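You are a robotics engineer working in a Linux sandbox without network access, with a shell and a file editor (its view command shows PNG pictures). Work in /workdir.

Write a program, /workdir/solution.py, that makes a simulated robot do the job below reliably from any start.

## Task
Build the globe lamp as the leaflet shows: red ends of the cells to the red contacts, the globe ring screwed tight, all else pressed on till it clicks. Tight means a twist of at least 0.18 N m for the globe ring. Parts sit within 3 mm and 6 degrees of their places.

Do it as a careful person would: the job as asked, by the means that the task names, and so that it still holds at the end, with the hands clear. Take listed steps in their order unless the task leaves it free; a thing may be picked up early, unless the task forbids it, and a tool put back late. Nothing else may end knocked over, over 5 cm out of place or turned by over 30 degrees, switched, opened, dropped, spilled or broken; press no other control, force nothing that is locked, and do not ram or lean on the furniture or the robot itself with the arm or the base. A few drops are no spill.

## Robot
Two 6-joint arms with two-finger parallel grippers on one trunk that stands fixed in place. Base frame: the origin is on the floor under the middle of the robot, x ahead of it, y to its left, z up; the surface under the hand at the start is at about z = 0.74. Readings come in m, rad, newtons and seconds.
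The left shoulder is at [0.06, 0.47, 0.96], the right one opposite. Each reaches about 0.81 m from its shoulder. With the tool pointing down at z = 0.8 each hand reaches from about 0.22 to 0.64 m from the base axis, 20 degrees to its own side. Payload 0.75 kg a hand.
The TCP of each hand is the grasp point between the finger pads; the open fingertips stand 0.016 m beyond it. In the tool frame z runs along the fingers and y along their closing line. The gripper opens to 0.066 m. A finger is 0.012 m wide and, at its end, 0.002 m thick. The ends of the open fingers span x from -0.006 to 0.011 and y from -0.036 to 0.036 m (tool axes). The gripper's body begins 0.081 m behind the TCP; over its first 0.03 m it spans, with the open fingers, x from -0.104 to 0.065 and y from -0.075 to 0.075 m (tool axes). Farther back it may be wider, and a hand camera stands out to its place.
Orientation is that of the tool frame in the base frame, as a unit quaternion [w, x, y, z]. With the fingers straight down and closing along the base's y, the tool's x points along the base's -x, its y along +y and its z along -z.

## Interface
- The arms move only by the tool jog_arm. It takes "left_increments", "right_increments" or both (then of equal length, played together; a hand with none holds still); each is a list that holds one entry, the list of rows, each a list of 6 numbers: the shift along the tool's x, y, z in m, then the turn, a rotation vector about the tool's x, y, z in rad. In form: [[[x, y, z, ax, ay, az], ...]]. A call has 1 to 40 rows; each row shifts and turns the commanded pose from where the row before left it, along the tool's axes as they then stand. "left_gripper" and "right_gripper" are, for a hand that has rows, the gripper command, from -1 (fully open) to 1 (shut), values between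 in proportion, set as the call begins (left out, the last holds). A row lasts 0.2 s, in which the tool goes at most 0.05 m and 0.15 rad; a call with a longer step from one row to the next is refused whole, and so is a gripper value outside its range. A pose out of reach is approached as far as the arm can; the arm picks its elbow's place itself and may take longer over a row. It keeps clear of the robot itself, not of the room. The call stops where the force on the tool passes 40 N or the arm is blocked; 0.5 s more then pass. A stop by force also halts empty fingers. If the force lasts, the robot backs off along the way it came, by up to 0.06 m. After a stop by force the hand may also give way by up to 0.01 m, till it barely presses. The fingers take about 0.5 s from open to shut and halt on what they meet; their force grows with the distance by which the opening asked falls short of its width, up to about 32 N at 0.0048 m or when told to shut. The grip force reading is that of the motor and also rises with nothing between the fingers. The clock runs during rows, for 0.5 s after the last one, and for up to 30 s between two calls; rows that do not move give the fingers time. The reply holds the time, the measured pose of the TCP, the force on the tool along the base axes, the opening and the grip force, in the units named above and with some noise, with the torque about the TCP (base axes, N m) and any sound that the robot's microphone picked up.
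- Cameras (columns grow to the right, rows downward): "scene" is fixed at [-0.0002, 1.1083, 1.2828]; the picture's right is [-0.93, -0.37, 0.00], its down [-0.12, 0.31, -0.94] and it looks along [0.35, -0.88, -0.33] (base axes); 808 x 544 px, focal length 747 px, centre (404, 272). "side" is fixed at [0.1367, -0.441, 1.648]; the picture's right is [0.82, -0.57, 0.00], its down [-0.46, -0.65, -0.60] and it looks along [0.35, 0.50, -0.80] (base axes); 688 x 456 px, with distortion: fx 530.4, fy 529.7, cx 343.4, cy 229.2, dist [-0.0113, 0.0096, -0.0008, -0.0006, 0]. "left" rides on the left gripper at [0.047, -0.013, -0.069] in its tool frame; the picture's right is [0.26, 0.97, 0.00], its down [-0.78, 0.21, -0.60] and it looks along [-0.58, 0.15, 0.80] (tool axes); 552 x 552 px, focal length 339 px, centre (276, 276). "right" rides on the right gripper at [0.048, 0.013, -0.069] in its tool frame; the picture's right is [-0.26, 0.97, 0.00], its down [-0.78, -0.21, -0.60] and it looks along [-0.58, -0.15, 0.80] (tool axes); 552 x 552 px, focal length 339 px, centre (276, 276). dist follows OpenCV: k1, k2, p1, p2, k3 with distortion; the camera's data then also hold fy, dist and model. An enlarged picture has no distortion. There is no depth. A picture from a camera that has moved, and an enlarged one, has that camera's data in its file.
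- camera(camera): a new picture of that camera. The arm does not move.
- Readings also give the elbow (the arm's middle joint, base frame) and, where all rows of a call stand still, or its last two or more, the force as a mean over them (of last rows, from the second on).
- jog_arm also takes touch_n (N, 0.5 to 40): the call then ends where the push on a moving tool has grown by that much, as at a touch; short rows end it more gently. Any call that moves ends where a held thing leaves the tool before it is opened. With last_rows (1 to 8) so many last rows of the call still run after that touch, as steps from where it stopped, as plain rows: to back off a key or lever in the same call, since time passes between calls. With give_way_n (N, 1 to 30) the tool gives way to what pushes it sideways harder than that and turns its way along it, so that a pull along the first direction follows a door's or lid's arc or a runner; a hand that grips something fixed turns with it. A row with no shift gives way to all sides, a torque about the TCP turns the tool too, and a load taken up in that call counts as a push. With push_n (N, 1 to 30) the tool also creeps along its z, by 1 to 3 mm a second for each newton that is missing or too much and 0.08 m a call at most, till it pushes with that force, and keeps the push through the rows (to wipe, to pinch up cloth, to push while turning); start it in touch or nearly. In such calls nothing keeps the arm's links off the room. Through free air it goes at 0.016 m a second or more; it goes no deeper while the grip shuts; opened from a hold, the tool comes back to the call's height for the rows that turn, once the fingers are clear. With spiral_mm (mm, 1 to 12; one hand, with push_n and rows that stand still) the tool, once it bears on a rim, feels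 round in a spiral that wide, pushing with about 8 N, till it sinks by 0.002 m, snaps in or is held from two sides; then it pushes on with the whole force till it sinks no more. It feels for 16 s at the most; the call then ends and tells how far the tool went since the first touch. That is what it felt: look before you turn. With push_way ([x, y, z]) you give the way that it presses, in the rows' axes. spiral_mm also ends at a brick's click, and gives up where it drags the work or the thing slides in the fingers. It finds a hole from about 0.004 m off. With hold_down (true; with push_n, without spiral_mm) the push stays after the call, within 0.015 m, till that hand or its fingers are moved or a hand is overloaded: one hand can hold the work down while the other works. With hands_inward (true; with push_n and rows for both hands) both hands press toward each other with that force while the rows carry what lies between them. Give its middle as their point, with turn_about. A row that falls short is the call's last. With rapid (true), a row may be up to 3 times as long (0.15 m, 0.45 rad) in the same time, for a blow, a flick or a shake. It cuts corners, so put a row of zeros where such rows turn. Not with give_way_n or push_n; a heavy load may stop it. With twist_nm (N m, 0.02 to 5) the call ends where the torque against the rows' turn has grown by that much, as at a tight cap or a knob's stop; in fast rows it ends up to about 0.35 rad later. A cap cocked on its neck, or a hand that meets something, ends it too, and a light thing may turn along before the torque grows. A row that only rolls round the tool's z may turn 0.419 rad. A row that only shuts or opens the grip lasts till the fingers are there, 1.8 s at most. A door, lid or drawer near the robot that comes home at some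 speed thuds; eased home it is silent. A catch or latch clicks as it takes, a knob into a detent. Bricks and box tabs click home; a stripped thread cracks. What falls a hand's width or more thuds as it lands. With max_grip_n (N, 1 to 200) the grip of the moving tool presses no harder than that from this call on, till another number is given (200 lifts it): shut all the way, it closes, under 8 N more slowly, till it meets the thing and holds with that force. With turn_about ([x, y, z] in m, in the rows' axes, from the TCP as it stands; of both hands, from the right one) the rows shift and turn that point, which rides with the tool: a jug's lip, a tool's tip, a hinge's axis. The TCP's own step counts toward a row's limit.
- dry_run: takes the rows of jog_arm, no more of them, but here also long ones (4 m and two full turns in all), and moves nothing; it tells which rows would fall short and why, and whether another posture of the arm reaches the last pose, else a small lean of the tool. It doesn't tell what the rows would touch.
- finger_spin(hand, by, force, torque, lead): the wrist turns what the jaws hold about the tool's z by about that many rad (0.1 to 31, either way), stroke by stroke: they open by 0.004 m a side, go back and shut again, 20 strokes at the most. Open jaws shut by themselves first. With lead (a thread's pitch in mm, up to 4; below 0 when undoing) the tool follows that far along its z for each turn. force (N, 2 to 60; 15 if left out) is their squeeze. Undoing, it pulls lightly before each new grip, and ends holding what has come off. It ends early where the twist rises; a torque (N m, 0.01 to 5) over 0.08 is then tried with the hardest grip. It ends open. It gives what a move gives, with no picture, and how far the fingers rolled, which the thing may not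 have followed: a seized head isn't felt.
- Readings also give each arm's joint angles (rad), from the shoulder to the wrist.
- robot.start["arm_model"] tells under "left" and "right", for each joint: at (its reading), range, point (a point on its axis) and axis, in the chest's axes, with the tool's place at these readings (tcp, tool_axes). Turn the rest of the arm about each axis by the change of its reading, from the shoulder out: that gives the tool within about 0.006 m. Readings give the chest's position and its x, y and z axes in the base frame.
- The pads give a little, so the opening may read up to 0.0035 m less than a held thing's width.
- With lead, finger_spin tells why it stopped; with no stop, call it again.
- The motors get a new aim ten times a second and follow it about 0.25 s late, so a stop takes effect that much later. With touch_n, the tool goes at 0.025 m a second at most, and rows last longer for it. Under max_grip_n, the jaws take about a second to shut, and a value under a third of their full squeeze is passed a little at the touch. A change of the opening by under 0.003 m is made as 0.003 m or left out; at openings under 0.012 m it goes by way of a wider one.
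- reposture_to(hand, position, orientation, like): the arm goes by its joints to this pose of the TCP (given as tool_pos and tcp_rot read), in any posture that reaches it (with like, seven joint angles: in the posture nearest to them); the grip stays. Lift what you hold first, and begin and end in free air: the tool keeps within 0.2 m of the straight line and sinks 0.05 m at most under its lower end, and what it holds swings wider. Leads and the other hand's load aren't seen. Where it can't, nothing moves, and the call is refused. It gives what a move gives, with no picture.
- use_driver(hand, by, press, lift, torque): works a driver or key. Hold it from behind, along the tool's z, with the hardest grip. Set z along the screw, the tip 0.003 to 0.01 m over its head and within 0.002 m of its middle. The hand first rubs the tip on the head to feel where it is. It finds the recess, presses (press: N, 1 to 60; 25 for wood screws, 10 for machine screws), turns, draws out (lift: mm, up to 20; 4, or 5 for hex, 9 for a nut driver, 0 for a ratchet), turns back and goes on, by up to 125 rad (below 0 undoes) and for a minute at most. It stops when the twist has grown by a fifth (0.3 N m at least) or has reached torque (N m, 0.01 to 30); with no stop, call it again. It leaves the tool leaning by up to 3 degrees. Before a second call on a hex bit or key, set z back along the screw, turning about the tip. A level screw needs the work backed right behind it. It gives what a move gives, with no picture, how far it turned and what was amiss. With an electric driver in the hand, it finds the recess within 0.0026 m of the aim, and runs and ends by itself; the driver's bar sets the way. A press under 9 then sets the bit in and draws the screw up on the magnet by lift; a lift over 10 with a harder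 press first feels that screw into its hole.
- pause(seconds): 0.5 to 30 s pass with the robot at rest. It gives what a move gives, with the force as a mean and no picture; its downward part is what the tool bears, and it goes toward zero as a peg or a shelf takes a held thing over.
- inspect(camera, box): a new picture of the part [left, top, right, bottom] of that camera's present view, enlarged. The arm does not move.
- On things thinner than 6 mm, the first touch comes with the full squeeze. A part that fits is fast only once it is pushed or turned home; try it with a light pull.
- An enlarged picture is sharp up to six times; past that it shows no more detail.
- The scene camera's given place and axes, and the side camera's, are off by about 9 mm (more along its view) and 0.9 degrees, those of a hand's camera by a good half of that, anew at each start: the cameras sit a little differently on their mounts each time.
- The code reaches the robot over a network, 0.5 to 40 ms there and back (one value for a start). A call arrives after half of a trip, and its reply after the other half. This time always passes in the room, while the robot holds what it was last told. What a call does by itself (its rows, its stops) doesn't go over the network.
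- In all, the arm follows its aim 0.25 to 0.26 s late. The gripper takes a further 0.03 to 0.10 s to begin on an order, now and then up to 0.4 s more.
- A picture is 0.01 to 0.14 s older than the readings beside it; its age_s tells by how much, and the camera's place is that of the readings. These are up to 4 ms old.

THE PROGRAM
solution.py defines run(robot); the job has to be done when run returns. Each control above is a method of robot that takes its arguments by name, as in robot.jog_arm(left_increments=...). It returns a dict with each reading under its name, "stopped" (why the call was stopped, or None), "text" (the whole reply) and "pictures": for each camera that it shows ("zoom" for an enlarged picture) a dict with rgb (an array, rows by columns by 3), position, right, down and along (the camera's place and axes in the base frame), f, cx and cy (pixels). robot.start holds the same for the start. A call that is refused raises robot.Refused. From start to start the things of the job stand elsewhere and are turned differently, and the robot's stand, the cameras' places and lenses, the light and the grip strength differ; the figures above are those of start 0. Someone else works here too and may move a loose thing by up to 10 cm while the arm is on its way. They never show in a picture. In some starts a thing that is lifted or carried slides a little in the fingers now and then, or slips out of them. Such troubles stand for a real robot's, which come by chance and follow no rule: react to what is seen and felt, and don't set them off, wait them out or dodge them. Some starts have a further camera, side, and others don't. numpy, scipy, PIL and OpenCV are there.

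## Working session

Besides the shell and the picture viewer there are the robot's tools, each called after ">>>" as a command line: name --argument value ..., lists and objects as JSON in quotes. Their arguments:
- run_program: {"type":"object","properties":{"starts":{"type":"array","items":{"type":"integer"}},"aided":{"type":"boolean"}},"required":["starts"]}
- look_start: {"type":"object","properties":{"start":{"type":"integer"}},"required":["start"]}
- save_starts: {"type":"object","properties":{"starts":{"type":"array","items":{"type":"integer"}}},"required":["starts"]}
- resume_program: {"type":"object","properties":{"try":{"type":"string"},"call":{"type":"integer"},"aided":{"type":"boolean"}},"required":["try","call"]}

Start 0 reads:
clock: 0.0
left_tool_pos: [0.3239, 0.1438, 1.0471]
left_tcp_rot: [-0.005, 0.0, 1.0, 0.006]
left_ft_force: [0.9, 0.4, 0.4]
left_ft_torque: [0.05, -0.01, 0.04]
left_opening: 0.0659
left_gripper_force: 0.0
left_joint angles: [0.89, 0.216, 0.0, 1.333, 0.0, 1.607, 0.89]
left_elbow: [0.137, 0.375, 1.24]
right_tool_pos: [0.3667, -0.2004, 1.0051]
right_tcp_rot: [-0.005, 0.0, 1.0, -0.005]
right_ft_force: [-0.5, 0.1, 0.4]
right_ft_torque: [0.0, -0.01, -0.02]
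right_opening: 0.0659
right_gripper_force: 0.0
right_joint angles: [0.721, 0.185, 0.0, 1.517, 0.0, 1.454, 0.719]
right_elbow: [0.1449, -0.3949, 1.244]
chest position: [-0.0002, 0.0001, 0.96]
chest axes: [[1.0, 0.0, 0.0], [0.0, 1.0, 0.0], [0.0, 0.0, 1.0]]
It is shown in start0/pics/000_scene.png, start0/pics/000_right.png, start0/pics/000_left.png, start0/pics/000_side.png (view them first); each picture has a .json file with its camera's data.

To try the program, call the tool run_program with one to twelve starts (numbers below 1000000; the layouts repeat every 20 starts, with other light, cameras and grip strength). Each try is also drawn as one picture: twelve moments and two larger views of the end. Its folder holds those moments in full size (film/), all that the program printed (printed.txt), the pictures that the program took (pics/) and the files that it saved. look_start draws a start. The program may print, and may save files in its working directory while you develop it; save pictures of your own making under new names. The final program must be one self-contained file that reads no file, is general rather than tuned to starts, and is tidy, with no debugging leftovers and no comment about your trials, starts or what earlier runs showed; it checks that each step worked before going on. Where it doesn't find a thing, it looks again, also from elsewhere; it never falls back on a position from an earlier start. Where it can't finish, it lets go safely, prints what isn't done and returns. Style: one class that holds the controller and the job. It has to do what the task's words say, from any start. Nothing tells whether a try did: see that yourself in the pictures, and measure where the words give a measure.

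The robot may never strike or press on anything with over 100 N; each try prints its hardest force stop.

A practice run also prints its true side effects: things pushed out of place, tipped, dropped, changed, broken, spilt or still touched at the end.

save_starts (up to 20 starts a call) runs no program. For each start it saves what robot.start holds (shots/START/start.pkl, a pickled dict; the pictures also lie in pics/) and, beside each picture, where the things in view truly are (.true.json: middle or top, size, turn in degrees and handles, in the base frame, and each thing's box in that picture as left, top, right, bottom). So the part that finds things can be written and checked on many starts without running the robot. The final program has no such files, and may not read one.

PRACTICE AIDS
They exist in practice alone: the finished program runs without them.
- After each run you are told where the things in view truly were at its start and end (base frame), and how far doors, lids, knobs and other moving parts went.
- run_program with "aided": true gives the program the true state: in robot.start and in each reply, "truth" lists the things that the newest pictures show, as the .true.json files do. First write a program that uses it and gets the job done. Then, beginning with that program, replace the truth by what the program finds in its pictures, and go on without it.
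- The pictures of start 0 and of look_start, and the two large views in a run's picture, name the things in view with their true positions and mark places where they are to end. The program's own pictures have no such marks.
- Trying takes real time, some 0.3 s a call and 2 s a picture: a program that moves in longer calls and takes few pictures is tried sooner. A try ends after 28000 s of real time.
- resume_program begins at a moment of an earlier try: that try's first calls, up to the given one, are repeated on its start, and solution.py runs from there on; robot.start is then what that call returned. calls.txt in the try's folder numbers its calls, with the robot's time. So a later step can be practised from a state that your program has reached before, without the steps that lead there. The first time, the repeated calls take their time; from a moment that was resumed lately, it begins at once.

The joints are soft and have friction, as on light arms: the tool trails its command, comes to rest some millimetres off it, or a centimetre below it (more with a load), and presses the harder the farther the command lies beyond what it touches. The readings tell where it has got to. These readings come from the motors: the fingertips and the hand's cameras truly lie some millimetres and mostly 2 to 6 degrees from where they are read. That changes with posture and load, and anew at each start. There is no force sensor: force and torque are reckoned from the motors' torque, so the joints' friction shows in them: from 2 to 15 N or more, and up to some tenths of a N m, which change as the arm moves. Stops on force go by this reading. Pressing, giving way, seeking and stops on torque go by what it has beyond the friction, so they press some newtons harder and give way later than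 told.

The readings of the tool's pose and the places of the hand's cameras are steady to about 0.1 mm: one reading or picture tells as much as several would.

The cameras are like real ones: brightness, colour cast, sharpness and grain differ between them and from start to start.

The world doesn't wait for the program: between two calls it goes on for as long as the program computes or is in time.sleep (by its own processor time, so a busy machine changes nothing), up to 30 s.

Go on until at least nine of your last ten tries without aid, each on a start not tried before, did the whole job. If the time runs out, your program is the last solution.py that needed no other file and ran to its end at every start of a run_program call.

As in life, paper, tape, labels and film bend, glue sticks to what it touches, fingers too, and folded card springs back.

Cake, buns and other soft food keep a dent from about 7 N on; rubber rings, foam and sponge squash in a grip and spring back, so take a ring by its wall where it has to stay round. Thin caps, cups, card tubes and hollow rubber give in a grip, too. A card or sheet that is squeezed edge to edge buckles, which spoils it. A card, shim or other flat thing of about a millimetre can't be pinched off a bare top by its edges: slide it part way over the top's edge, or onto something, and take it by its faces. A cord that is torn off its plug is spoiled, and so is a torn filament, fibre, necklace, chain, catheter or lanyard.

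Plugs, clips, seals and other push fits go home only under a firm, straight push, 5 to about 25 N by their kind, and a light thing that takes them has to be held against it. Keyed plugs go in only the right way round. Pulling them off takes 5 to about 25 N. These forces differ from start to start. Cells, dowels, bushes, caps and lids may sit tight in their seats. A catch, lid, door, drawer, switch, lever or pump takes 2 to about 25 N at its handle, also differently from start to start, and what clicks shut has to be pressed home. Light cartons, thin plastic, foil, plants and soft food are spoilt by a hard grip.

```bash
cd /workdir; ls -laR . | head -50; cat start0/pics/*.json; nproc; free -g; python3 -c "import cv2, scipy, numpy; print(cv2.__version__, scipy.__version__, numpy.__version__)"
```

```text
.:
total 16
drwxr-xr-x  4 agent agent 4096 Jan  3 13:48 .
drwxr-xr-x 22 root  root  4096 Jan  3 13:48 ..
drwxr-xr-x  2 agent agent 4096 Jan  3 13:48 pics
drwxr-xr-x  3 agent agent 4096 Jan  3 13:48 start0

./pics:
total 8
drwxr-xr-x 2 agent agent 4096 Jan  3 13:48 .
drwxr-xr-x 4 agent agent 4096 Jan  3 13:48 ..

./start0:
total 12
drwxr-xr-x 3 agent agent 4096 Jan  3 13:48 .
drwxr-xr-x 4 agent agent 4096 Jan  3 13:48 ..
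drwxr-xr-x 2 agent agent 4096 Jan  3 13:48 pics

./start0/pics:
total 1884
drwxr-xr-x 2 agent agent   4096 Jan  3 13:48 .
drwxr-xr-x 3 agent agent   4096 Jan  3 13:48 ..
-rw-r--r-- 1 agent agent    198 Jan  1  1970 000_left.json
-rw-r--r-- 1 agent agent 395725 Jan  1  1970 000_left.png
-rw-r--r-- 1 agent agent    198 Jan  1  1970 000_right.json
-rw-r--r-- 1 agent agent 389408 Jan  1  1970 000_right.png
-rw-r--r-- 1 agent agent    200 Jan  1  1970 000_scene.json
-rw-r--r-- 1 agent agent 602867 Jan  1  1970 000_scene.png
-rw-r--r-- 1 agent agent    275 Jan  1  1970 000_side.json
-rw-r--r-- 1 agent agent 504493 Jan  1  1970 000_side.png
{"position": [0.2783, 0.1302, 1.1156], "right": [-0.2546, 0.9669, 0.0131], "down": [0.7808, 0.1976, 0.5927], "along": [0.5706, 0.1612, -0.8053], "f": 339.0, "cx": 276.0, "cy": 276.0, "age_s": 0.044}{"position": [0.3196, -0.1878, 1.074], "right": [0.2563, 0.9665, -0.0122], "down": [0.7816, -0.1998, 0.591], "along": [0.5687, -0.161, -0.8066], "f": 339.0, "cx": 276.0, "cy": 276.0, "age_s": 0.025}{"position": [-0.0002, 1.1083, 1.2828], "right": [-0.9288, -0.3707, 0.0], "down": [-0.1235, 0.3095, -0.9428], "along": [0.3495, -0.8757, -0.3333], "f": 747.3, "cx": 404.0, "cy": 272.0, "age_s": 0.048}{"position": [0.1367, -0.441, 1.648], "right": [0.8201, -0.5722, 0.0], "down": [-0.4556, -0.653, -0.605], "along": [0.3462, 0.4961, -0.7963], "f": 530.4, "cx": 343.4, "cy": 229.2, "fy": 529.7, "dist": [-0.0113, 0.0096, -0.0008, -0.0006, 0], "model": "radial", "age_s": 0.033}2
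               total        used        free      shared  buff/cache   available
Mem:               3           0           3           0           0           3
Swap:              0           0           0
4.12.0 1.16.1 2.3.5
```

View /workdir/start0/pics/000_scene.png

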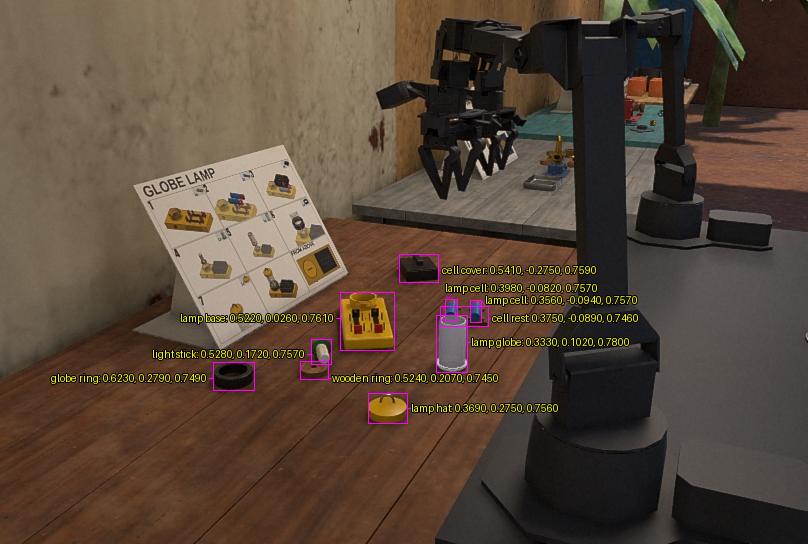

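View /workdir/start0/pics/000_right.png

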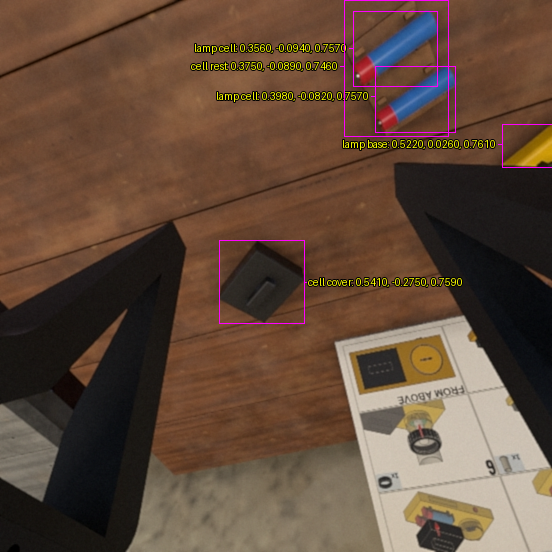

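View /workdir/start0/pics/000_left.png

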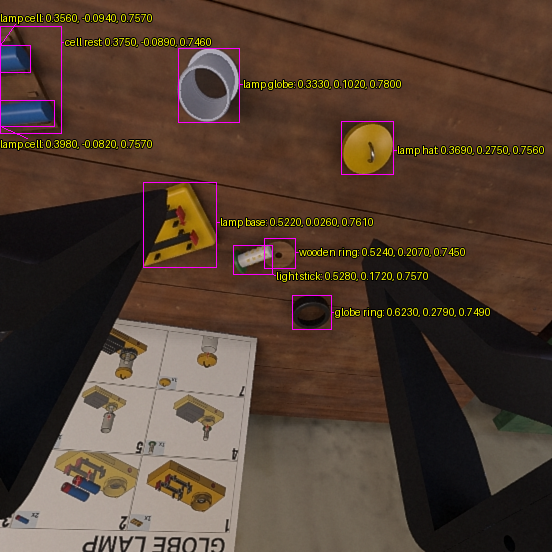

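View /workdir/start0/pics/000_side.png

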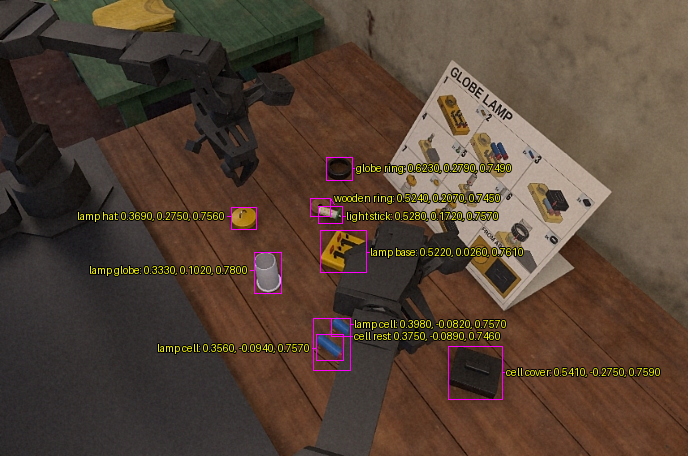

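>>> save_starts --starts '[0,1,2,3,4,5,6,7,8,9,10,11,12,13,14,15,16,17,18,19]'

```text
shots/0: start.pkl, pics/000_scene.true.json, pics/000_right.true.json, pics/000_left.true.json, pics/000_side.true.json
shots/1: start.pkl, pics/000_scene.true.json, pics/000_right.true.json, pics/000_left.true.json, pics/000_side.true.json
shots/2: start.pkl, pics/000_scene.true.json, pics/000_right.true.json, pics/000_left.true.json, pics/000_side.true.json
shots/3: start.pkl, pics/000_scene.true.json, pics/000_right.true.json, pics/000_left.true.json, pics/000_side.true.json
shots/4: start.pkl, pics/000_scene.true.json, pics/000_right.true.json, pics/000_left.true.json, pics/000_side.true.json
shots/5: start.pkl, pics/000_scene.true.json, pics/000_right.true.json, pics/000_left.true.json, pics/000_side.true.json
shots/6: start.pkl, pics/000_scene.true.json, pics/000_right.true.json, pics/000_left.true.json, pics/000_side.true.json
shots/7: start.pkl, pics/000_scene.true.json, pics/000_right.true.json, pics/000_left.true.json, pics/000_side.true.json
shots/8: start.pkl, pics/000_scene.true.json, pics/000_right.true.json, pics/000_left.true.json, pics/000_side.true.json
shots/9: start.pkl, pics/000_scene.true.json, pics/000_right.true.json, pics/000_left.true.json, pics/000_side.true.json
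shots/10: start.pkl, pics/000_scene.true.json, pics/000_right.true.json, pics/000_left.true.json, pics/000_side.true.json
shots/11: start.pkl, pics/000_scene.true.json, pics/000_right.true.json, pics/000_left.true.json, pics/000_side.true.json
shots/12: start.pkl, pics/000_scene.true.json, pics/000_right.true.json, pics/000_left.true.json, pics/000_side.true.json
shots/13: start.pkl, pics/000_scene.true.json, pics/000_right.true.json, pics/000_left.true.json, pics/000_side.true.json
shots/14: start.pkl, pics/000_scene.true.json, pics/000_right.true.json, pics/000_left.true.json, pics/000_side.true.json
shots/15: start.pkl, pics/000_scene.true.json, pics/000_right.true.json, pics/000_left.true.json, pics/000_side.true.json
shots/16: start.pkl, pics/000_scene.true.json, pics/000_right.true.json, pics/000_left.true.json, pics/000_side.true.json
shots/17: start.pkl, pics/000_scene.true.json, pics/000_right.true.json, pics/000_left.true.json, pics/000_side.true.json
shots/18: start.pkl, pics/000_scene.true.json, pics/000_right.true.json, pics/000_left.true.json, pics/000_side.true.json
shots/19: start.pkl, pics/000_scene.true.json, pics/000_right.true.json, pics/000_left.true.json, pics/000_side.true.json
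```

```bash
cd /workdir; ls -R shots/0; cat shots/0/pics/000_scene.true.json; python3 -c "
import pickle
d=pickle.load(open('shots/0/start.pkl','rb'))
for k,v in d.items():
    if k=='pictures':
        for c,p in v.items(): print(c,{a:(b if a!='rgb' else b.shape) for a,b in p.items()})
    else: print(k,repr(v))
"
```

```text
shots/0:
pics
start.pkl

shots/0/pics:
000_left.json
000_left.png
000_left.true.json
000_right.json
000_right.png
000_right.true.json
000_scene.json
000_scene.png
000_scene.true.json
000_side.json
000_side.png
000_side.true.json
{"time_s": 0.0, "things": [{"name": "lamp base", "centre": [0.522, 0.026, 0.761], "size": [0.18, 0.084, 0.042], "yaw": 120.0, "tilt": 0, "foot_top_z": [0.74, 0.782], "box": [340, 292, 394, 350]}, {"name": "lamp globe", "centre": [0.333, 0.102, 0.78], "size": [0.049, 0.049, 0.08], "yaw": 28.0, "tilt": 0, "foot_top_z": [0.74, 0.82], "box": [436, 315, 467, 372]}, {"name": "lamp cell", "centre": [0.356, -0.094, 0.757], "size": [0.065, 0.018, 0.018], "yaw": -74.0, "tilt": 11, "foot_top_z": [0.746, 0.768], "box": [470, 300, 481, 322]}, {"name": "lamp cell", "centre": [0.398, -0.082, 0.757], "size": [0.065, 0.018, 0.018], "yaw": -74.0, "tilt": 11, "foot_top_z": [0.746, 0.768], "box": [445, 299, 457, 321]}, {"name": "cell cover", "centre": [0.541, -0.275, 0.759], "size": [0.081, 0.067, 0.039], "yaw": -54.0, "tilt": 0, "foot_top_z": [0.74, 0.779], "box": [399, 254, 438, 282]}, {"name": "light stick", "centre": [0.528, 0.172, 0.757], "size": [0.033, 0.033, 0.052], "yaw": -134.0, "tilt": 87, "foot_top_z": [0.736, 0.779], "box": [311, 339, 331, 364]}, {"name": "globe ring", "centre": [0.623, 0.279, 0.749], "size": [0.059, 0.059, 0.018], "yaw": 17.0, "tilt": 0, "foot_top_z": [0.74, 0.758], "box": [213, 362, 254, 390]}, {"name": "lamp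 hat", "centre": [0.369, 0.275, 0.756], "size": [0.054, 0.054, 0.033], "yaw": -161.0, "tilt": 0, "foot_top_z": [0.74, 0.773], "box": [368, 393, 407, 423]}, {"name": "cell rest", "centre": [0.375, -0.089, 0.746], "size": [0.06, 0.084, 0.013], "yaw": -74.0, "tilt": 0, "foot_top_z": [0.74, 0.753], "box": [440, 306, 488, 326]}, {"name": "wooden ring", "centre": [0.524, 0.207, 0.745], "size": [0.044, 0.044, 0.01], "yaw": -80.0, "tilt": 0, "foot_top_z": [0.74, 0.75], "box": [300, 361, 328, 379]}]}stopped None
text 'clock: 0.0\nleft_tool_pos: [0.3239, 0.1438, 1.0471]\nleft_tcp_rot: [-0.005, 0.0, 1.0, 0.006]\nleft_ft_force: [0.9, 0.4, 0.4]\nleft_ft_torque: [0.05, -0.01, 0.04]\nleft_opening: 0.0659\nleft_gripper_force: 0.0\nleft_joint angles: [0.89, 0.216, 0.0, 1.333, 0.0, 1.607, 0.89]\nleft_elbow: [0.137, 0.375, 1.24]\nright_tool_pos: [0.3667, -0.2004, 1.0051]\nright_tcp_rot: [-0.005, 0.0, 1.0, -0.005]\nright_ft_force: [-0.5, 0.1, 0.4]\nright_ft_torque: [0.0, -0.01, -0.02]\nright_opening: 0.0659\nright_gripper_force: 0.0\nright_joint angles: [0.721, 0.185, 0.0, 1.517, 0.0, 1.454, 0.719]\nright_elbow: [0.1449, -0.3949, 1.244]\nchest position: [-0.0002, 0.0001, 0.96]\nchest axes: [[1.0, 0.0, 0.0], [0.0, 1.0, 0.0], [0.0, 0.0, 1.0]]'
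clock 0.0
left_tool_pos [0.3239, 0.1438, 1.0471]
left_tcp_rot [-0.005, 0.0, 1.0, 0.006]
left_ft_force [0.9, 0.4, 0.4]
left_ft_torque [0.05, -0.01, 0.04]
left_opening 0.0659
left_gripper_force 0.0
left_joint angles [0.89, 0.216, 0.0, 1.333, 0.0, 1.607, 0.89]
left_elbow [0.137, 0.375, 1.24]
right_tool_pos [0.3667, -0.2004, 1.0051]
right_tcp_rot [-0.005, 0.0, 1.0, -0.005]
right_ft_force [-0.5, 0.1, 0.4]
right_ft_torque [0.0, -0.01, -0.02]
right_opening 0.0659
right_gripper_force 0.0
right_joint angles [0.721, 0.185, 0.0, 1.517, 0.0, 1.454, 0.719]
right_elbow [0.1449, -0.3949, 1.244]
chest position [-0.0002, 0.0001, 0.96]
chest axes [[1.0, 0.0, 0.0], [0.0, 1.0, 0.0], [0.0, 0.0, 1.0]]
scene {'position': array([-2.0000e-04,  1.1083e+00,  1.2828e+00]), 'right': array([-0.9288, -0.3707,  0.    ]), 'down': array([-0.1235,  0.3095, -0.9428]), 'along': array([ 0.3495, -0.8757, -0.3333]), 'f': 747.3, 'cx': 404.0, 'cy': 272.0, 'age_s': 0.048, 'rgb': (544, 808, 3)}
right {'position': array([ 0.3196, -0.1878,  1.074 ]), 'right': array([ 0.2563,  0.9665, -0.0122]), 'down': array([ 0.7816, -0.1998,  0.591 ]), 'along': array([ 0.5687, -0.161 , -0.8066]), 'f': 339.0, 'cx': 276.0, 'cy': 276.0, 'age_s': 0.025, 'rgb': (552, 552, 3)}
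left {'position': array([0.2783, 0.1302, 1.1156]), 'right': array([-0.2546,  0.9669,  0.0131]), 'down': array([0.7808, 0.1976, 0.5927]), 'along': array([ 0.5706,  0.1612, -0.8053]), 'f': 339.0, 'cx': 276.0, 'cy': 276.0, 'age_s': 0.044, 'rgb': (552, 552, 3)}
side {'position': array([ 0.1367, -0.441 ,  1.648 ]), 'right': array([ 0.8201, -0.5722,  0.    ]), 'down': array([-0.4556, -0.653 , -0.605 ]), 'along': array([ 0.3462,  0.4961, -0.7963]), 'f': 530.4, 'cx': 343.4, 'cy': 229.2, 'fy': 529.7, 'dist': array([-0.0113,  0.0096, -0.0008, -0.0006,  0.    ]), 'model': 'radial', 'age_s': 0.033, 'rgb': (456, 688, 3)}
arm_model {'left': {'at': [0.89064, 0.2159, 0.0, 1.33361, -0.00035, 1.6071, 0.88942], 'range': [[-3.05433, 3.05433], [-1.81514, 1.22173], [0.0, 0.0], [0.03491, 3.10669], [-3.05433, 3.05433], [-1.8326, 2.19911], [-3.05433, 3.05433]], 'point': [[0.06, 0.47, -0.048], [0.06, 0.47, 0.0], [0.06, 0.47, 0.0], [0.137, 0.3748, 0.2803], [0.2627, 0.2193, 0.2846], [0.3256, 0.1416, 0.2867], [0.3246, 0.1428, 0.182]], 'axis': [[0.0, 0.0, -1.0], [0.7775, 0.6289, 0.0], [0.0, 0.0, 0.0], [0.7775, 0.6289, 0.0], [-0.6287, 0.7773, -0.0214], [0.7775, 0.6289, 0.0004], [0.0091, -0.0118, 0.9999]], 'slides': [False, False, False, False, False, False, False], 'tcp': [0.3239, 0.144, 0.087], 'tool_axes': [[-1.0, 0.0005, 0.0083], [0.0006, 0.9999, 0.0118], [-0.0083, 0.0118, -0.9999]]}, 'right': {'at': [0.72117, 0.18466, 0.0, 1.51704, -0.00017, 1.45438, 0.71995], 'range': [[-3.05433, 3.05433], [-1.81514, 1.22173], [0.0, 0.0], [0.03491, 3.10669], [-3.05433, 3.05433], [-1.8326, 2.19911], [-3.05433, 3.05433]], 'point': [[0.06, -0.47, -0.0481], [0.06, -0.47, 0.0], [0.06, -0.47, 0.0], [0.1453, -0.395, 0.284], [0.2943, -0.264, 0.2579], [0.3687, -0.1986, 0.2448], [0.3676, -0.1996, 0.1401]], 'axis': [[0.0, 0.0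, 1.0], [-0.6603, 0.751, 0.0], [0.0, 0.0, 0.0], [-0.6603, 0.751, 0.0], [0.7446, 0.6546, -0.1305], [-0.6603, 0.751, -0.0002], [-0.0107, -0.0097, -0.9999]], 'slides': [False, False, False, False, False, False, False], 'tcp': [0.3667, -0.2005, 0.0451], 'tool_axes': [[-1.0, -0.0005, 0.0099], [-0.0006, 1.0, -0.0097], [-0.0099, -0.0097, -0.9999]]}}
```

```bash
cd /workdir; mkdir -p dev; python3 -c "
import pickle, json, glob
for s in range(20):
    d=pickle.load(open(f'shots/{s}/start.pkl','rb'))
    T={}
    for f in sorted(glob.glob(f'shots/{s}/pics/*.true.json')):
        for t in json.load(open(f))['things']:
            T[(t['name'],tuple(t['centre']))]=t
    print('==',s,d['left_tool_pos'],d['right_tool_pos'],d['chest position'],d['arm_model']['left']['point'][1], list(d['pictures']), d['pictures']['scene']['position'], d['pictures']['left']['f'],d['pictures']['left']['rgb'].shape)
    for k in sorted(T):
        t=T[k]; print('   ',t['name'],t['centre'],t['size'],t['yaw'],t['tilt'],t['foot_top_z'], {a:b for a,b in t.items() if a not in ('name','centre','size','yaw','tilt','foot_top_z','box')})
"
```

```text
== 0 [0.3239, 0.1438, 1.0471] [0.3667, -0.2004, 1.0051] [-0.0002, 0.0001, 0.96] [0.06, 0.47, 0.0] ['scene', 'right', 'left', 'side'] [-2.0000e-04  1.1083e+00  1.2828e+00] 339.0 (552, 552, 3)
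    cell cover [0.541, -0.275, 0.759] [0.081, 0.067, 0.039] -54.0 0 [0.74, 0.779] {}
    cell rest [0.375, -0.089, 0.746] [0.06, 0.084, 0.013] -74.0 0 [0.74, 0.753] {}
    globe ring [0.623, 0.279, 0.749] [0.059, 0.059, 0.018] 17.0 0 [0.74, 0.758] {}
    lamp base [0.522, 0.026, 0.761] [0.18, 0.084, 0.042] 120.0 0 [0.74, 0.782] {}
    lamp cell [0.356, -0.094, 0.757] [0.065, 0.018, 0.018] -74.0 11 [0.746, 0.768] {}
    lamp cell [0.398, -0.082, 0.757] [0.065, 0.018, 0.018] -74.0 11 [0.746, 0.768] {}
    lamp globe [0.333, 0.102, 0.78] [0.049, 0.049, 0.08] 28.0 0 [0.74, 0.82] {}
    lamp hat [0.369, 0.275, 0.756] [0.054, 0.054, 0.033] -161.0 0 [0.74, 0.773] {}
    light stick [0.528, 0.172, 0.757] [0.033, 0.033, 0.052] -134.0 87 [0.736, 0.779] {}
    wooden ring [0.524, 0.207, 0.745] [0.044, 0.044, 0.01] -80.0 0 [0.74, 0.75] {}
== 1 [0.3819, 0.1703, 0.9813] [0.3294, -0.1294, 0.9961] [0.0001, -0.0, 0.96] [0.06, 0.47, 0.0] ['scene', 'right', 'left', 'side'] [0.5033 0.8349 1.2347] 339.0 (552, 552, 3)
    cell cover [0.481, -0.234, 0.759] [0.081, 0.067, 0.039] 122.0 0 [0.74, 0.779] {}
    cell rest [0.375, -0.036, 0.746] [0.06, 0.084, 0.013] -139.0 0 [0.74, 0.753] {}
    globe ring [0.697, 0.267, 0.749] [0.059, 0.059, 0.018] 168.0 0 [0.74, 0.758] {}
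    lamp base [0.626, 0.116, 0.761] [0.18, 0.084, 0.042] -89.0 0 [0.74, 0.782] {}
    lamp cell [0.362, -0.021, 0.757] [0.065, 0.018, 0.018] -139.0 11 [0.746, 0.768] {}
    lamp cell [0.391, -0.054, 0.757] [0.065, 0.018, 0.018] -139.0 11 [0.746, 0.768] {}
    lamp globe [0.503, -0.109, 0.78] [0.049, 0.049, 0.08] 82.0 0 [0.74, 0.82] {}
    lamp hat [0.437, 0.184, 0.756] [0.054, 0.054, 0.033] 6.0 0 [0.74, 0.773] {}
    light stick [0.434, 0.313, 0.753] [0.033, 0.033, 0.052] 106.0 101 [0.729, 0.776] {}
    wooden ring [0.544, 0.245, 0.745] [0.044, 0.044, 0.01] -103.0 0 [0.74, 0.75] {}
== 2 [0.289, -0.0208, 0.9979] [0.3198, -0.3466, 1.029] [-0.0001, -0.0001, 0.96] [0.06, 0.47, 0.0] ['scene', 'right', 'left', 'side'] [0.3521 0.7087 1.1729] 339.0 (552, 552, 3)
    cell cover [0.536, -0.519, 0.759] [0.081, 0.067, 0.039] -101.0 0 [0.74, 0.779] {}
    cell rest [0.566, -0.36, 0.746] [0.06, 0.084, 0.013] -67.0 0 [0.74, 0.753] {}
    globe ring [0.326, 0.163, 0.749] [0.059, 0.059, 0.018] -108.0 0 [0.74, 0.758] {}
    lamp base [0.487, -0.21, 0.761] [0.18, 0.084, 0.042] 5.0 0 [0.74, 0.782] {}
    lamp cell [0.547, -0.368, 0.757] [0.065, 0.018, 0.018] -67.0 11 [0.746, 0.768] {}
    lamp cell [0.587, -0.351, 0.757] [0.065, 0.018, 0.018] -67.0 11 [0.746, 0.768] {}
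    lamp globe [0.344, -0.127, 0.78] [0.049, 0.049, 0.08] 131.0 0 [0.74, 0.82] {}
    lamp hat [0.551, 0.077, 0.756] [0.054, 0.054, 0.033] 122.0 0 [0.74, 0.773] {}
    light stick [0.521, -0.101, 0.753] [0.033, 0.033, 0.052] 103.0 101 [0.728, 0.778] {}
    wooden ring [0.465, 0.005, 0.745] [0.044, 0.044, 0.01] -96.0 0 [0.74, 0.75] {}
== 3 [0.3657, 0.2026, 1.0015] [0.2772, -0.0851, 1.0459] [0.0, 0.0, 0.9597] [0.06, 0.47, 0.0] ['scene', 'right', 'left', 'side'] [ 0.2594 -0.7442  1.1218] 339.0 (552, 552, 3)
    cell cover [0.596, -0.125, 0.759] [0.081, 0.067, 0.039] 178.0 0 [0.74, 0.779] {}
    cell rest [0.328, -0.146, 0.746] [0.06, 0.084, 0.013] -55.0 0 [0.74, 0.753] {}
    globe ring [0.308, -0.015, 0.749] [0.059, 0.059, 0.018] 69.0 0 [0.74, 0.758] {}
    lamp base [0.36, 0.245, 0.761] [0.18, 0.084, 0.042] 22.0 0 [0.74, 0.782] {}
    lamp cell [0.311, -0.158, 0.757] [0.065, 0.018, 0.018] -55.0 11 [0.746, 0.768] {}
    lamp cell [0.347, -0.133, 0.757] [0.065, 0.018, 0.018] -55.0 11 [0.746, 0.768] {}
    lamp globe [0.579, 0.102, 0.78] [0.049, 0.049, 0.08] -63.0 0 [0.74, 0.82] {}
    lamp hat [0.482, -0.048, 0.756] [0.054, 0.054, 0.033] -38.0 0 [0.74, 0.773] {}
    light stick [0.505, -0.153, 0.753] [0.033, 0.033, 0.052] 3.0 101 [0.728, 0.778] {}
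    wooden ring [0.448, 0.099, 0.745] [0.044, 0.044, 0.01] -93.0 0 [0.74, 0.75] {}
== 4 [0.3668, 0.2001, 1.0139] [0.3206, -0.1507, 1.0107] [0.0, 0.0001, 0.96] [0.06, 0.47, 0.0] ['scene', 'right', 'left', 'side'] [ 0.2351 -0.7963  1.116 ] 339.0 (552, 552, 3)
    cell cover [0.407, -0.062, 0.759] [0.081, 0.067, 0.039] 7.0 0 [0.74, 0.779] {}
    cell rest [0.56, -0.178, 0.746] [0.06, 0.084, 0.013] -54.0 0 [0.74, 0.753] {}
    globe ring [0.614, 0.349, 0.749] [0.059, 0.059, 0.018] 46.0 0 [0.74, 0.758] {}
    lamp base [0.511, -0.004, 0.761] [0.18, 0.084, 0.042] -77.0 0 [0.74, 0.782] {}
    lamp cell [0.544, -0.19, 0.757] [0.065, 0.018, 0.018] -54.0 11 [0.746, 0.768] {}
    lamp cell [0.579, -0.164, 0.757] [0.065, 0.018, 0.018] -54.0 11 [0.746, 0.768] {}
    lamp globe [0.387, 0.229, 0.78] [0.049, 0.049, 0.08] -110.0 0 [0.74, 0.82] {}
    lamp hat [0.54, 0.246, 0.756] [0.054, 0.054, 0.033] -136.0 0 [0.74, 0.773] {}
    light stick [0.617, 0.05, 0.753] [0.033, 0.033, 0.052] -147.0 101 [0.731, 0.775] {}
    wooden ring [0.436, 0.168, 0.745] [0.044, 0.044, 0.01] -76.0 0 [0.74, 0.75] {}
== 5 [0.3258, 0.1381, 0.9962] [0.3234, -0.1446, 1.0412] [0.0, -0.0002, 0.96] [0.06, 0.47, 0.0] ['scene', 'right', 'left', 'side'] [0.0388 0.7363 1.0725] 339.0 (552, 552, 3)
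    cell cover [0.367, -0.022, 0.759] [0.081, 0.067, 0.039] -64.0 0 [0.74, 0.779] {}
    cell rest [0.459, -0.189, 0.746] [0.06, 0.084, 0.013] -99.0 0 [0.74, 0.753] {}
    globe ring [0.527, 0.284, 0.749] [0.059, 0.059, 0.018] 88.0 0 [0.74, 0.758] {}
    lamp base [0.543, -0.01, 0.761] [0.18, 0.084, 0.042] 44.0 0 [0.74, 0.782] {}
    lamp cell [0.439, -0.186, 0.757] [0.065, 0.018, 0.018] -99.0 11 [0.746, 0.768] {}
    lamp cell [0.482, -0.193, 0.757] [0.065, 0.018, 0.018] -99.0 11 [0.746, 0.768] {}
    lamp globe [0.3, 0.079, 0.78] [0.049, 0.049, 0.08] 46.0 0 [0.74, 0.82] {}
    lamp hat [0.412, 0.274, 0.756] [0.054, 0.054, 0.033] 114.0 0 [0.74, 0.773] {}
    light stick [0.56, 0.17, 0.753] [0.033, 0.033, 0.052] -77.0 101 [0.728, 0.778] {}
    wooden ring [0.423, 0.166, 0.745] [0.044, 0.044, 0.01] -86.0 0 [0.74, 0.75] {}
== 6 [0.2697, 0.1076, 1.0606] [0.361, -0.2101, 1.0567] [0.0, -0.0001, 0.96] [0.06, 0.47, 0.0] ['scene', 'right', 'left', 'side'] [0.0035 1.0473 1.2106] 339.0 (552, 552, 3)
    cell cover [0.588, -0.328, 0.759] [0.081, 0.067, 0.039] 62.0 0 [0.74, 0.779] {}
    cell rest [0.457, -0.162, 0.746] [0.06, 0.084, 0.013] -109.0 0 [0.74, 0.753] {}
    globe ring [0.506, 0.303, 0.749] [0.059, 0.059, 0.018] 106.0 0 [0.74, 0.758] {}
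    lamp base [0.454, 0.006, 0.761] [0.18, 0.084, 0.042] -119.0 0 [0.74, 0.782] {}
    lamp cell [0.438, -0.155, 0.757] [0.065, 0.018, 0.018] -109.0 11 [0.746, 0.768] {}
    lamp cell [0.48, -0.17, 0.757] [0.065, 0.018, 0.018] -109.0 11 [0.746, 0.768] {}
    lamp globe [0.708, 0.207, 0.78] [0.049, 0.049, 0.08] -108.0 0 [0.74, 0.82] {}
    lamp hat [0.596, 0.28, 0.756] [0.054, 0.054, 0.033] -47.0 0 [0.74, 0.773] {}
    light stick [0.588, 0.024, 0.753] [0.033, 0.033, 0.052] 78.0 101 [0.729, 0.777] {}
    wooden ring [0.493, 0.174, 0.745] [0.044, 0.044, 0.01] -91.0 0 [0.74, 0.75] {}
== 7 [0.342, 0.0911, 1.0448] [0.3653, -0.204, 1.0263] [0.0001, 0.0, 0.96] [0.06, 0.47, 0.0] ['scene', 'right', 'left', 'side'] [-0.1154 -0.4741  1.1251] 339.0 (552, 552, 3)
    cell cover [0.525, -0.156, 0.759] [0.081, 0.067, 0.039] -62.0 0 [0.74, 0.779] {}
    cell rest [0.405, -0.168, 0.746] [0.06, 0.084, 0.013] -105.0 0 [0.74, 0.753] {}
    globe ring [0.626, 0.106, 0.749] [0.059, 0.059, 0.018] -16.0 0 [0.74, 0.758] {}
    lamp base [0.505, 0.023, 0.761] [0.18, 0.084, 0.042] -95.0 0 [0.74, 0.782] {}
    lamp cell [0.385, -0.163, 0.757] [0.065, 0.018, 0.018] -105.0 11 [0.746, 0.768] {}
    lamp cell [0.428, -0.174, 0.757] [0.065, 0.018, 0.018] -105.0 11 [0.746, 0.768] {}
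    lamp globe [0.332, 0.336, 0.78] [0.049, 0.049, 0.08] 120.0 0 [0.74, 0.82] {}
    lamp hat [0.326, 0.21, 0.756] [0.054, 0.054, 0.033] 19.0 0 [0.74, 0.773] {}
    light stick [0.38, 0.039, 0.753] [0.033, 0.033, 0.052] -8.0 101 [0.728, 0.778] {}
    wooden ring [0.477, 0.191, 0.745] [0.044, 0.044, 0.01] -95.0 0 [0.74, 0.75] {}
== 8 [0.3206, 0.1499, 1.0327] [0.27, -0.1057, 1.069] [-0.0001, -0.0001, 0.96] [0.06, 0.47, 0.0] ['scene', 'right', 'left', 'side'] [ 0.1133 -0.6762  1.2437] 339.0 (552, 552, 3)
    cell cover [0.62, -0.235, 0.759] [0.081, 0.067, 0.039] 47.0 0 [0.74, 0.779] {}
    cell rest [0.444, -0.205, 0.746] [0.06, 0.084, 0.013] -60.0 0 [0.74, 0.753] {}
    globe ring [0.395, 0.277, 0.749] [0.059, 0.059, 0.018] -151.0 0 [0.74, 0.758] {}
    lamp base [0.445, 0.046, 0.761] [0.18, 0.084, 0.042] -169.0 0 [0.74, 0.782] {}
    lamp cell [0.426, -0.215, 0.757] [0.065, 0.018, 0.018] -60.0 11 [0.746, 0.768] {}
    lamp cell [0.464, -0.193, 0.757] [0.065, 0.018, 0.018] -60.0 11 [0.746, 0.768] {}
    lamp globe [0.617, -0.082, 0.78] [0.049, 0.049, 0.08] -134.0 0 [0.74, 0.82] {}
    lamp hat [0.548, 0.325, 0.756] [0.054, 0.054, 0.033] -158.0 0 [0.74, 0.773] {}
    light stick [0.556, 0.157, 0.753] [0.033, 0.033, 0.052] 169.0 101 [0.726, 0.78] {}
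    wooden ring [0.441, 0.161, 0.745] [0.044, 0.044, 0.01] -87.0 0 [0.74, 0.75] {}
== 9 [0.3589, 0.2146, 1.038] [0.3358, -0.1095, 1.0307] [-0.0, -0.0001, 0.9599] [0.06, 0.47, 0.0] ['scene', 'right', 'left', 'side'] [ 0.2561 -0.7493  1.0853] 339.0 (552, 552, 3)
    cell cover [0.645, -0.144, 0.759] [0.081, 0.067, 0.039] -71.0 0 [0.74, 0.779] {}
    cell rest [0.512, -0.105, 0.746] [0.06, 0.084, 0.013] -64.0 0 [0.74, 0.753] {}
    globe ring [0.325, 0.366, 0.749] [0.059, 0.059, 0.018] 125.0 0 [0.74, 0.758] {}
    lamp base [0.505, 0.105, 0.761] [0.18, 0.084, 0.042] 146.0 0 [0.74, 0.782] {}
    lamp cell [0.494, -0.114, 0.757] [0.065, 0.018, 0.018] -64.0 11 [0.746, 0.768] {}
    lamp cell [0.534, -0.095, 0.757] [0.065, 0.018, 0.018] -64.0 11 [0.746, 0.768] {}
    lamp globe [0.52, 0.286, 0.78] [0.049, 0.049, 0.08] -87.0 0 [0.74, 0.82] {}
    lamp hat [0.657, 0.127, 0.756] [0.054, 0.054, 0.033] 62.0 0 [0.74, 0.773] {}
    light stick [0.603, 0.43, 0.753] [0.033, 0.033, 0.052] -169.0 101 [0.729, 0.777] {}
    wooden ring [0.454, 0.261, 0.745] [0.044, 0.044, 0.01] -83.0 0 [0.74, 0.75] {}
== 10 [0.2886, 0.0255, 1.0367] [0.3733, -0.3355, 1.001] [-0.0001, 0.0, 0.9598] [0.06, 0.47, 0.0] ['scene', 'right', 'left', 'side'] [0.0901 0.7465 1.2307] 339.0 (552, 552, 3)
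    cell cover [0.266, -0.409, 0.759] [0.081, 0.067, 0.039] 172.0 0 [0.74, 0.779] {}
    cell rest [0.447, -0.311, 0.746] [0.06, 0.084, 0.013] -85.0 0 [0.74, 0.753] {}
    globe ring [0.686, 0.183, 0.749] [0.059, 0.059, 0.018] 139.0 0 [0.74, 0.758] {}
    lamp base [0.53, -0.094, 0.761] [0.18, 0.084, 0.042] 61.0 0 [0.74, 0.782] {}
    lamp cell [0.426, -0.313, 0.757] [0.065, 0.018, 0.018] -85.0 11 [0.746, 0.768] {}
    lamp cell [0.47, -0.309, 0.757] [0.065, 0.018, 0.018] -85.0 11 [0.746, 0.768] {}
    lamp globe [0.374, -0.19, 0.78] [0.049, 0.049, 0.08] 175.0 0 [0.74, 0.82] {}
    lamp hat [0.554, 0.077, 0.756] [0.054, 0.054, 0.033] -111.0 0 [0.74, 0.773] {}
    lamp leaflet [0.734, -0.155, 0.873] [0.42, 0.193, 0.265] -109.0 0 [0.74, 1.005] {}
    light stick [0.358, -0.088, 0.753] [0.033, 0.033, 0.052] 129.0 101 [0.728, 0.778] {}
    wooden ring [0.477, 0.076, 0.745] [0.044, 0.044, 0.01] -105.0 0 [0.74, 0.75] {}
== 11 [0.3513, 0.2272, 1.0356] [0.3512, -0.0388, 0.9576] [0.0001, -0.0001, 0.96] [0.06, 0.47, 0.0] ['scene', 'right', 'left', 'side'] [ 0.1715 -0.6438  1.1814] 339.0 (552, 552, 3)
    cell cover [0.331, 0.046, 0.759] [0.081, 0.067, 0.039] 180.0 0 [0.74, 0.779] {}
    cell rest [0.483, -0.012, 0.746] [0.06, 0.084, 0.013] -79.0 0 [0.74, 0.753] {}
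    globe ring [0.295, 0.164, 0.749] [0.059, 0.059, 0.018] -36.0 0 [0.74, 0.758] {}
    lamp base [0.487, 0.175, 0.761] [0.18, 0.084, 0.042] 98.0 0 [0.74, 0.782] {}
    lamp cell [0.463, -0.016, 0.757] [0.065, 0.018, 0.018] -79.0 11 [0.746, 0.768] {}
    lamp cell [0.506, -0.007, 0.757] [0.065, 0.018, 0.018] -79.0 11 [0.746, 0.768] {}
    lamp globe [0.573, 0.361, 0.78] [0.049, 0.049, 0.08] 177.0 0 [0.74, 0.82] {}
    lamp hat [0.328, 0.497, 0.756] [0.054, 0.054, 0.033] -43.0 0 [0.74, 0.773] {}
    lamp leaflet [0.754, 0.108, 0.873] [0.42, 0.193, 0.265] -77.0 0 [0.74, 1.005] {}
    light stick [0.508, 0.442, 0.753] [0.033, 0.033, 0.052] -87.0 101 [0.729, 0.776] {}
    wooden ring [0.379, 0.302, 0.745] [0.044, 0.044, 0.01] -79.0 0 [0.74, 0.75] {}
== 12 [0.3513, 0.042, 0.9979] [0.3974, -0.339, 0.9834] [-0.0001, -0.0, 0.96] [0.06, 0.47, 0.0] ['scene', 'right', 'left', 'side'] [0.2943 0.7544 1.2449] 339.0 (552, 552, 3)
    cell cover [0.479, -0.436, 0.759] [0.081, 0.067, 0.039] 113.0 0 [0.74, 0.779] {}
    cell rest [0.405, -0.259, 0.746] [0.06, 0.084, 0.013] -60.0 0 [0.74, 0.753] {}
    globe ring [0.441, 0.204, 0.749] [0.059, 0.059, 0.018] 179.0 0 [0.74, 0.758] {}
    lamp base [0.462, -0.067, 0.761] [0.18, 0.084, 0.042] 130.0 0 [0.74, 0.782] {}
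    lamp cell [0.387, -0.269, 0.757] [0.065, 0.018, 0.018] -60.0 11 [0.746, 0.768] {}
    lamp cell [0.425, -0.248, 0.757] [0.065, 0.018, 0.018] -60.0 11 [0.746, 0.768] {}
    lamp globe [0.586, 0.069, 0.78] [0.049, 0.049, 0.08] 30.0 0 [0.74, 0.82] {}
    lamp hat [0.617, 0.161, 0.756] [0.054, 0.054, 0.033] -86.0 0 [0.74, 0.773] {}
    lamp leaflet [0.769, -0.003, 0.873] [0.42, 0.193, 0.265] -98.0 0 [0.74, 1.005] {}
    light stick [0.531, 0.301, 0.753] [0.033, 0.033, 0.052] -18.0 101 [0.726, 0.78] {}
    wooden ring [0.461, 0.115, 0.745] [0.044, 0.044, 0.01] -94.0 0 [0.74, 0.75] {}
== 13 [0.3274, 0.1345, 1.0009] [0.3922, -0.2516, 1.0237] [0.0, 0.0, 0.96] [0.06, 0.47, 0.0] ['scene', 'right', 'left', 'side'] [0.1465 0.8366 1.1835] 339.0 (552, 552, 3)
    cell cover [0.517, -0.365, 0.759] [0.081, 0.067, 0.039] -68.0 0 [0.74, 0.779] {}
    cell rest [0.413, -0.144, 0.746] [0.06, 0.084, 0.013] -68.0 0 [0.74, 0.753] {}
    globe ring [0.365, 0.16, 0.749] [0.059, 0.059, 0.018] 13.0 0 [0.74, 0.758] {}
    lamp base [0.546, 0.041, 0.761] [0.18, 0.084, 0.042] -98.0 0 [0.74, 0.782] {}
    lamp cell [0.394, -0.151, 0.757] [0.065, 0.018, 0.018] -68.0 11 [0.746, 0.768] {}
    lamp cell [0.435, -0.135, 0.757] [0.065, 0.018, 0.018] -68.0 11 [0.746, 0.768] {}
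    lamp globe [0.639, 0.365, 0.78] [0.049, 0.049, 0.08] 78.0 0 [0.74, 0.82] {}
    lamp hat [0.424, 0.017, 0.756] [0.054, 0.054, 0.033] -63.0 0 [0.74, 0.773] {}
    light stick [0.649, -0.035, 0.753] [0.033, 0.033, 0.052] -50.0 101 [0.729, 0.776] {}
    wooden ring [0.449, 0.205, 0.745] [0.044, 0.044, 0.01] -86.0 0 [0.74, 0.75] {}
== 14 [0.3325, 0.1214, 0.9794] [0.3289, -0.132, 1.0198] [0.0001, -0.0, 0.96] [0.06, 0.47, 0.0] ['scene', 'right', 'left', 'side'] [-1.0000e-04  8.8620e-01  1.0719e+00] 339.0 (552, 552, 3)
    cell cover [0.566, -0.159, 0.759] [0.081, 0.067, 0.039] 92.0 0 [0.74, 0.779] {}
    cell rest [0.348, -0.076, 0.746] [0.06, 0.084, 0.013] -126.0 0 [0.74, 0.753] {}
    globe ring [0.335, 0.145, 0.749] [0.059, 0.059, 0.018] 41.0 0 [0.74, 0.758] {}
    lamp base [0.49, 0.049, 0.761] [0.18, 0.084, 0.042] -97.0 0 [0.74, 0.782] {}
    lamp cell [0.331, -0.064, 0.757] [0.065, 0.018, 0.018] -126.0 11 [0.746, 0.768] {}
    lamp cell [0.367, -0.09, 0.757] [0.065, 0.018, 0.018] -126.0 11 [0.746, 0.768] {}
    lamp globe [0.569, 0.253, 0.78] [0.049, 0.049, 0.08] 41.0 0 [0.74, 0.82] {}
    lamp hat [0.507, 0.394, 0.756] [0.054, 0.054, 0.033] 121.0 0 [0.74, 0.773] {}
    light stick [0.336, 0.314, 0.753] [0.033, 0.033, 0.052] -100.0 101 [0.729, 0.776] {}
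    wooden ring [0.433, 0.22, 0.745] [0.044, 0.044, 0.01] -91.0 0 [0.74, 0.75] {}
== 15 [0.3499, 0.0519, 0.9573] [0.458, -0.3879, 1.0065] [-0.0, 0.0001, 0.96] [0.06, 0.47, 0.0] ['scene', 'right', 'left', 'side'] [-0.0977 -1.1717  1.2706] 339.0 (552, 552, 3)
    cell cover [0.45, -0.455, 0.759] [0.081, 0.067, 0.039] 104.0 0 [0.74, 0.779] {}
    cell rest [0.386, -0.31, 0.746] [0.06, 0.084, 0.013] -110.0 0 [0.74, 0.753] {}
    globe ring [0.538, 0.133, 0.749] [0.059, 0.059, 0.018] 157.0 0 [0.74, 0.758] {}
    lamp base [0.354, -0.076, 0.761] [0.18, 0.084, 0.042] -113.0 0 [0.74, 0.782] {}
    lamp cell [0.367, -0.303, 0.757] [0.065, 0.018, 0.018] -110.0 11 [0.746, 0.768] {}
    lamp cell [0.408, -0.318, 0.757] [0.065, 0.018, 0.018] -110.0 11 [0.746, 0.768] {}
    lamp globe [0.519, -0.241, 0.78] [0.049, 0.049, 0.08] 125.0 0 [0.74, 0.82] {}
    lamp hat [0.64, -0.074, 0.756] [0.054, 0.054, 0.033] -96.0 0 [0.74, 0.773] {}
    lamp leaflet [0.805, -0.169, 0.873] [0.42, 0.193, 0.265] -100.0 0 [0.74, 1.005] {}
    light stick [0.611, 0.017, 0.753] [0.033, 0.033, 0.052] -34.0 101 [0.731, 0.775] {}
    wooden ring [0.462, -0.039, 0.745] [0.044, 0.044, 0.01] -101.0 0 [0.74, 0.75] {}
== 16 [0.3684, 0.1964, 0.9904] [0.2651, -0.1188, 1.0814] [0.0001, 0.0001, 0.96] [0.06, 0.47, 0.0] ['scene', 'right', 'left', 'side'] [ 0.2423 -0.746   1.0764] 339.0 (552, 552, 3)
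    cell cover [0.491, -0.235, 0.759] [0.081, 0.067, 0.039] -152.0 0 [0.74, 0.779] {}
    cell rest [0.502, -0.106, 0.746] [0.06, 0.084, 0.013] -63.0 0 [0.74, 0.753] {}
    globe ring [0.406, 0.331, 0.749] [0.059, 0.059, 0.018] 50.0 0 [0.74, 0.758] {}
    lamp base [0.474, 0.028, 0.761] [0.18, 0.084, 0.042] 11.0 0 [0.74, 0.782] {}
    lamp cell [0.484, -0.115, 0.757] [0.065, 0.018, 0.018] -63.0 11 [0.746, 0.768] {}
    lamp cell [0.524, -0.096, 0.757] [0.065, 0.018, 0.018] -63.0 11 [0.746, 0.768] {}
    lamp globe [0.567, 0.374, 0.78] [0.049, 0.049, 0.08] -60.0 0 [0.74, 0.82] {}
    lamp hat [0.592, 0.258, 0.756] [0.054, 0.054, 0.033] -116.0 0 [0.74, 0.773] {}
    lamp leaflet [0.787, 0.187, 0.873] [0.42, 0.193, 0.265] -81.0 0 [0.74, 1.005] {}
    light stick [0.619, 0.083, 0.753] [0.033, 0.033, 0.052] 58.0 101 [0.729, 0.776] {}
    wooden ring [0.409, 0.235, 0.745] [0.044, 0.044, 0.01] -84.0 0 [0.74, 0.75] {}
== 17 [0.3424, 0.2399, 1.067] [0.282, -0.0661, 1.0616] [-0.0001, -0.0001, 0.96] [0.06, 0.47, 0.0] ['scene', 'right', 'left', 'side'] [ 0.237  -0.6089  1.1823] 339.0 (552, 552, 3)
    cell cover [0.382, -0.042, 0.759] [0.081, 0.067, 0.039] -17.0 0 [0.74, 0.779] {}
    cell rest [0.532, -0.064, 0.746] [0.06, 0.084, 0.013] -65.0 0 [0.74, 0.753] {}
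    globe ring [0.509, 0.329, 0.749] [0.059, 0.059, 0.018] 12.0 0 [0.74, 0.758] {}
    lamp base [0.413, 0.118, 0.761] [0.18, 0.084, 0.042] -172.0 0 [0.74, 0.782] {}
    lamp cell [0.514, -0.073, 0.757] [0.065, 0.018, 0.018] -65.0 11 [0.746, 0.768] {}
    lamp cell [0.553, -0.054, 0.757] [0.065, 0.018, 0.018] -65.0 11 [0.746, 0.768] {}
    lamp globe [0.589, 0.261, 0.78] [0.049, 0.049, 0.08] 176.0 0 [0.74, 0.82] {}
    lamp hat [0.384, 0.458, 0.756] [0.054, 0.054, 0.033] 91.0 0 [0.74, 0.773] {}
    light stick [0.499, 0.51, 0.753] [0.033, 0.033, 0.052] 112.0 101 [0.727, 0.779] {}
    wooden ring [0.429, 0.31, 0.745] [0.044, 0.044, 0.01] -79.0 0 [0.74, 0.75] {}
== 18 [0.3654, 0.204, 1.0404] [0.267, -0.1132, 1.084] [-0.0001, 0.0001, 0.9601] [0.06, 0.47, 0.0] ['scene', 'right', 'left', 'side'] [ 0.103  -0.7307  1.1199] 339.0 (552, 552, 3)
    cell cover [0.598, -0.218, 0.759] [0.081, 0.067, 0.039] -94.0 0 [0.74, 0.779] {}
    cell rest [0.409, -0.104, 0.746] [0.06, 0.084, 0.013] -90.0 0 [0.74, 0.753] {}
    globe ring [0.547, 0.315, 0.749] [0.059, 0.059, 0.018] 179.0 0 [0.74, 0.758] {}
    lamp base [0.584, 0.096, 0.761] [0.18, 0.084, 0.042] -64.0 0 [0.74, 0.782] {}
    lamp cell [0.389, -0.103, 0.757] [0.065, 0.018, 0.018] -90.0 11 [0.746, 0.768] {}
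    lamp cell [0.433, -0.104, 0.757] [0.065, 0.018, 0.018] -90.0 11 [0.746, 0.768] {}
    lamp globe [0.652, 0.322, 0.78] [0.049, 0.049, 0.08] -44.0 0 [0.74, 0.82] {}
    lamp hat [0.291, 0.038, 0.756] [0.054, 0.054, 0.033] -101.0 0 [0.74, 0.773] {}
    light stick [0.456, 0.063, 0.753] [0.033, 0.033, 0.052] -38.0 101 [0.73, 0.776] {}
    wooden ring [0.463, 0.181, 0.745] [0.044, 0.044, 0.01] -88.0 0 [0.74, 0.75] {}
== 19 [0.3194, 0.1545, 1.0597] [0.2769, -0.0869, 1.0534] [-0.0, 0.0001, 0.9599] [0.06, 0.47, 0.0] ['scene', 'right', 'left', 'side'] [ 0.0409 -0.6082  1.1407] 339.0 (552, 552, 3)
    cell cover [0.606, -0.155, 0.759] [0.081, 0.067, 0.039] -43.0 0 [0.74, 0.779] {}
    cell rest [0.429, -0.129, 0.746] [0.06, 0.084, 0.013] -69.0 0 [0.74, 0.753] {}
    globe ring [0.601, 0.149, 0.749] [0.059, 0.059, 0.018] -158.0 0 [0.74, 0.758] {}
    lamp base [0.491, 0.085, 0.761] [0.18, 0.084, 0.042] 108.0 0 [0.74, 0.782] {}
    lamp cell [0.41, -0.136, 0.757] [0.065, 0.018, 0.018] -69.0 11 [0.746, 0.768] {}
    lamp cell [0.451, -0.12, 0.757] [0.065, 0.018, 0.018] -69.0 11 [0.746, 0.768] {}
    lamp globe [0.598, 0.301, 0.78] [0.049, 0.049, 0.08] -103.0 0 [0.74, 0.82] {}
    lamp hat [0.503, 0.353, 0.756] [0.054, 0.054, 0.033] -104.0 0 [0.74, 0.773] {}
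    light stick [0.49, 0.282, 0.753] [0.033, 0.033, 0.052] 13.0 101 [0.732, 0.774] {}
    wooden ring [0.408, 0.246, 0.745] [0.044, 0.044, 0.01] -83.0 0 [0.74, 0.75] {}
```

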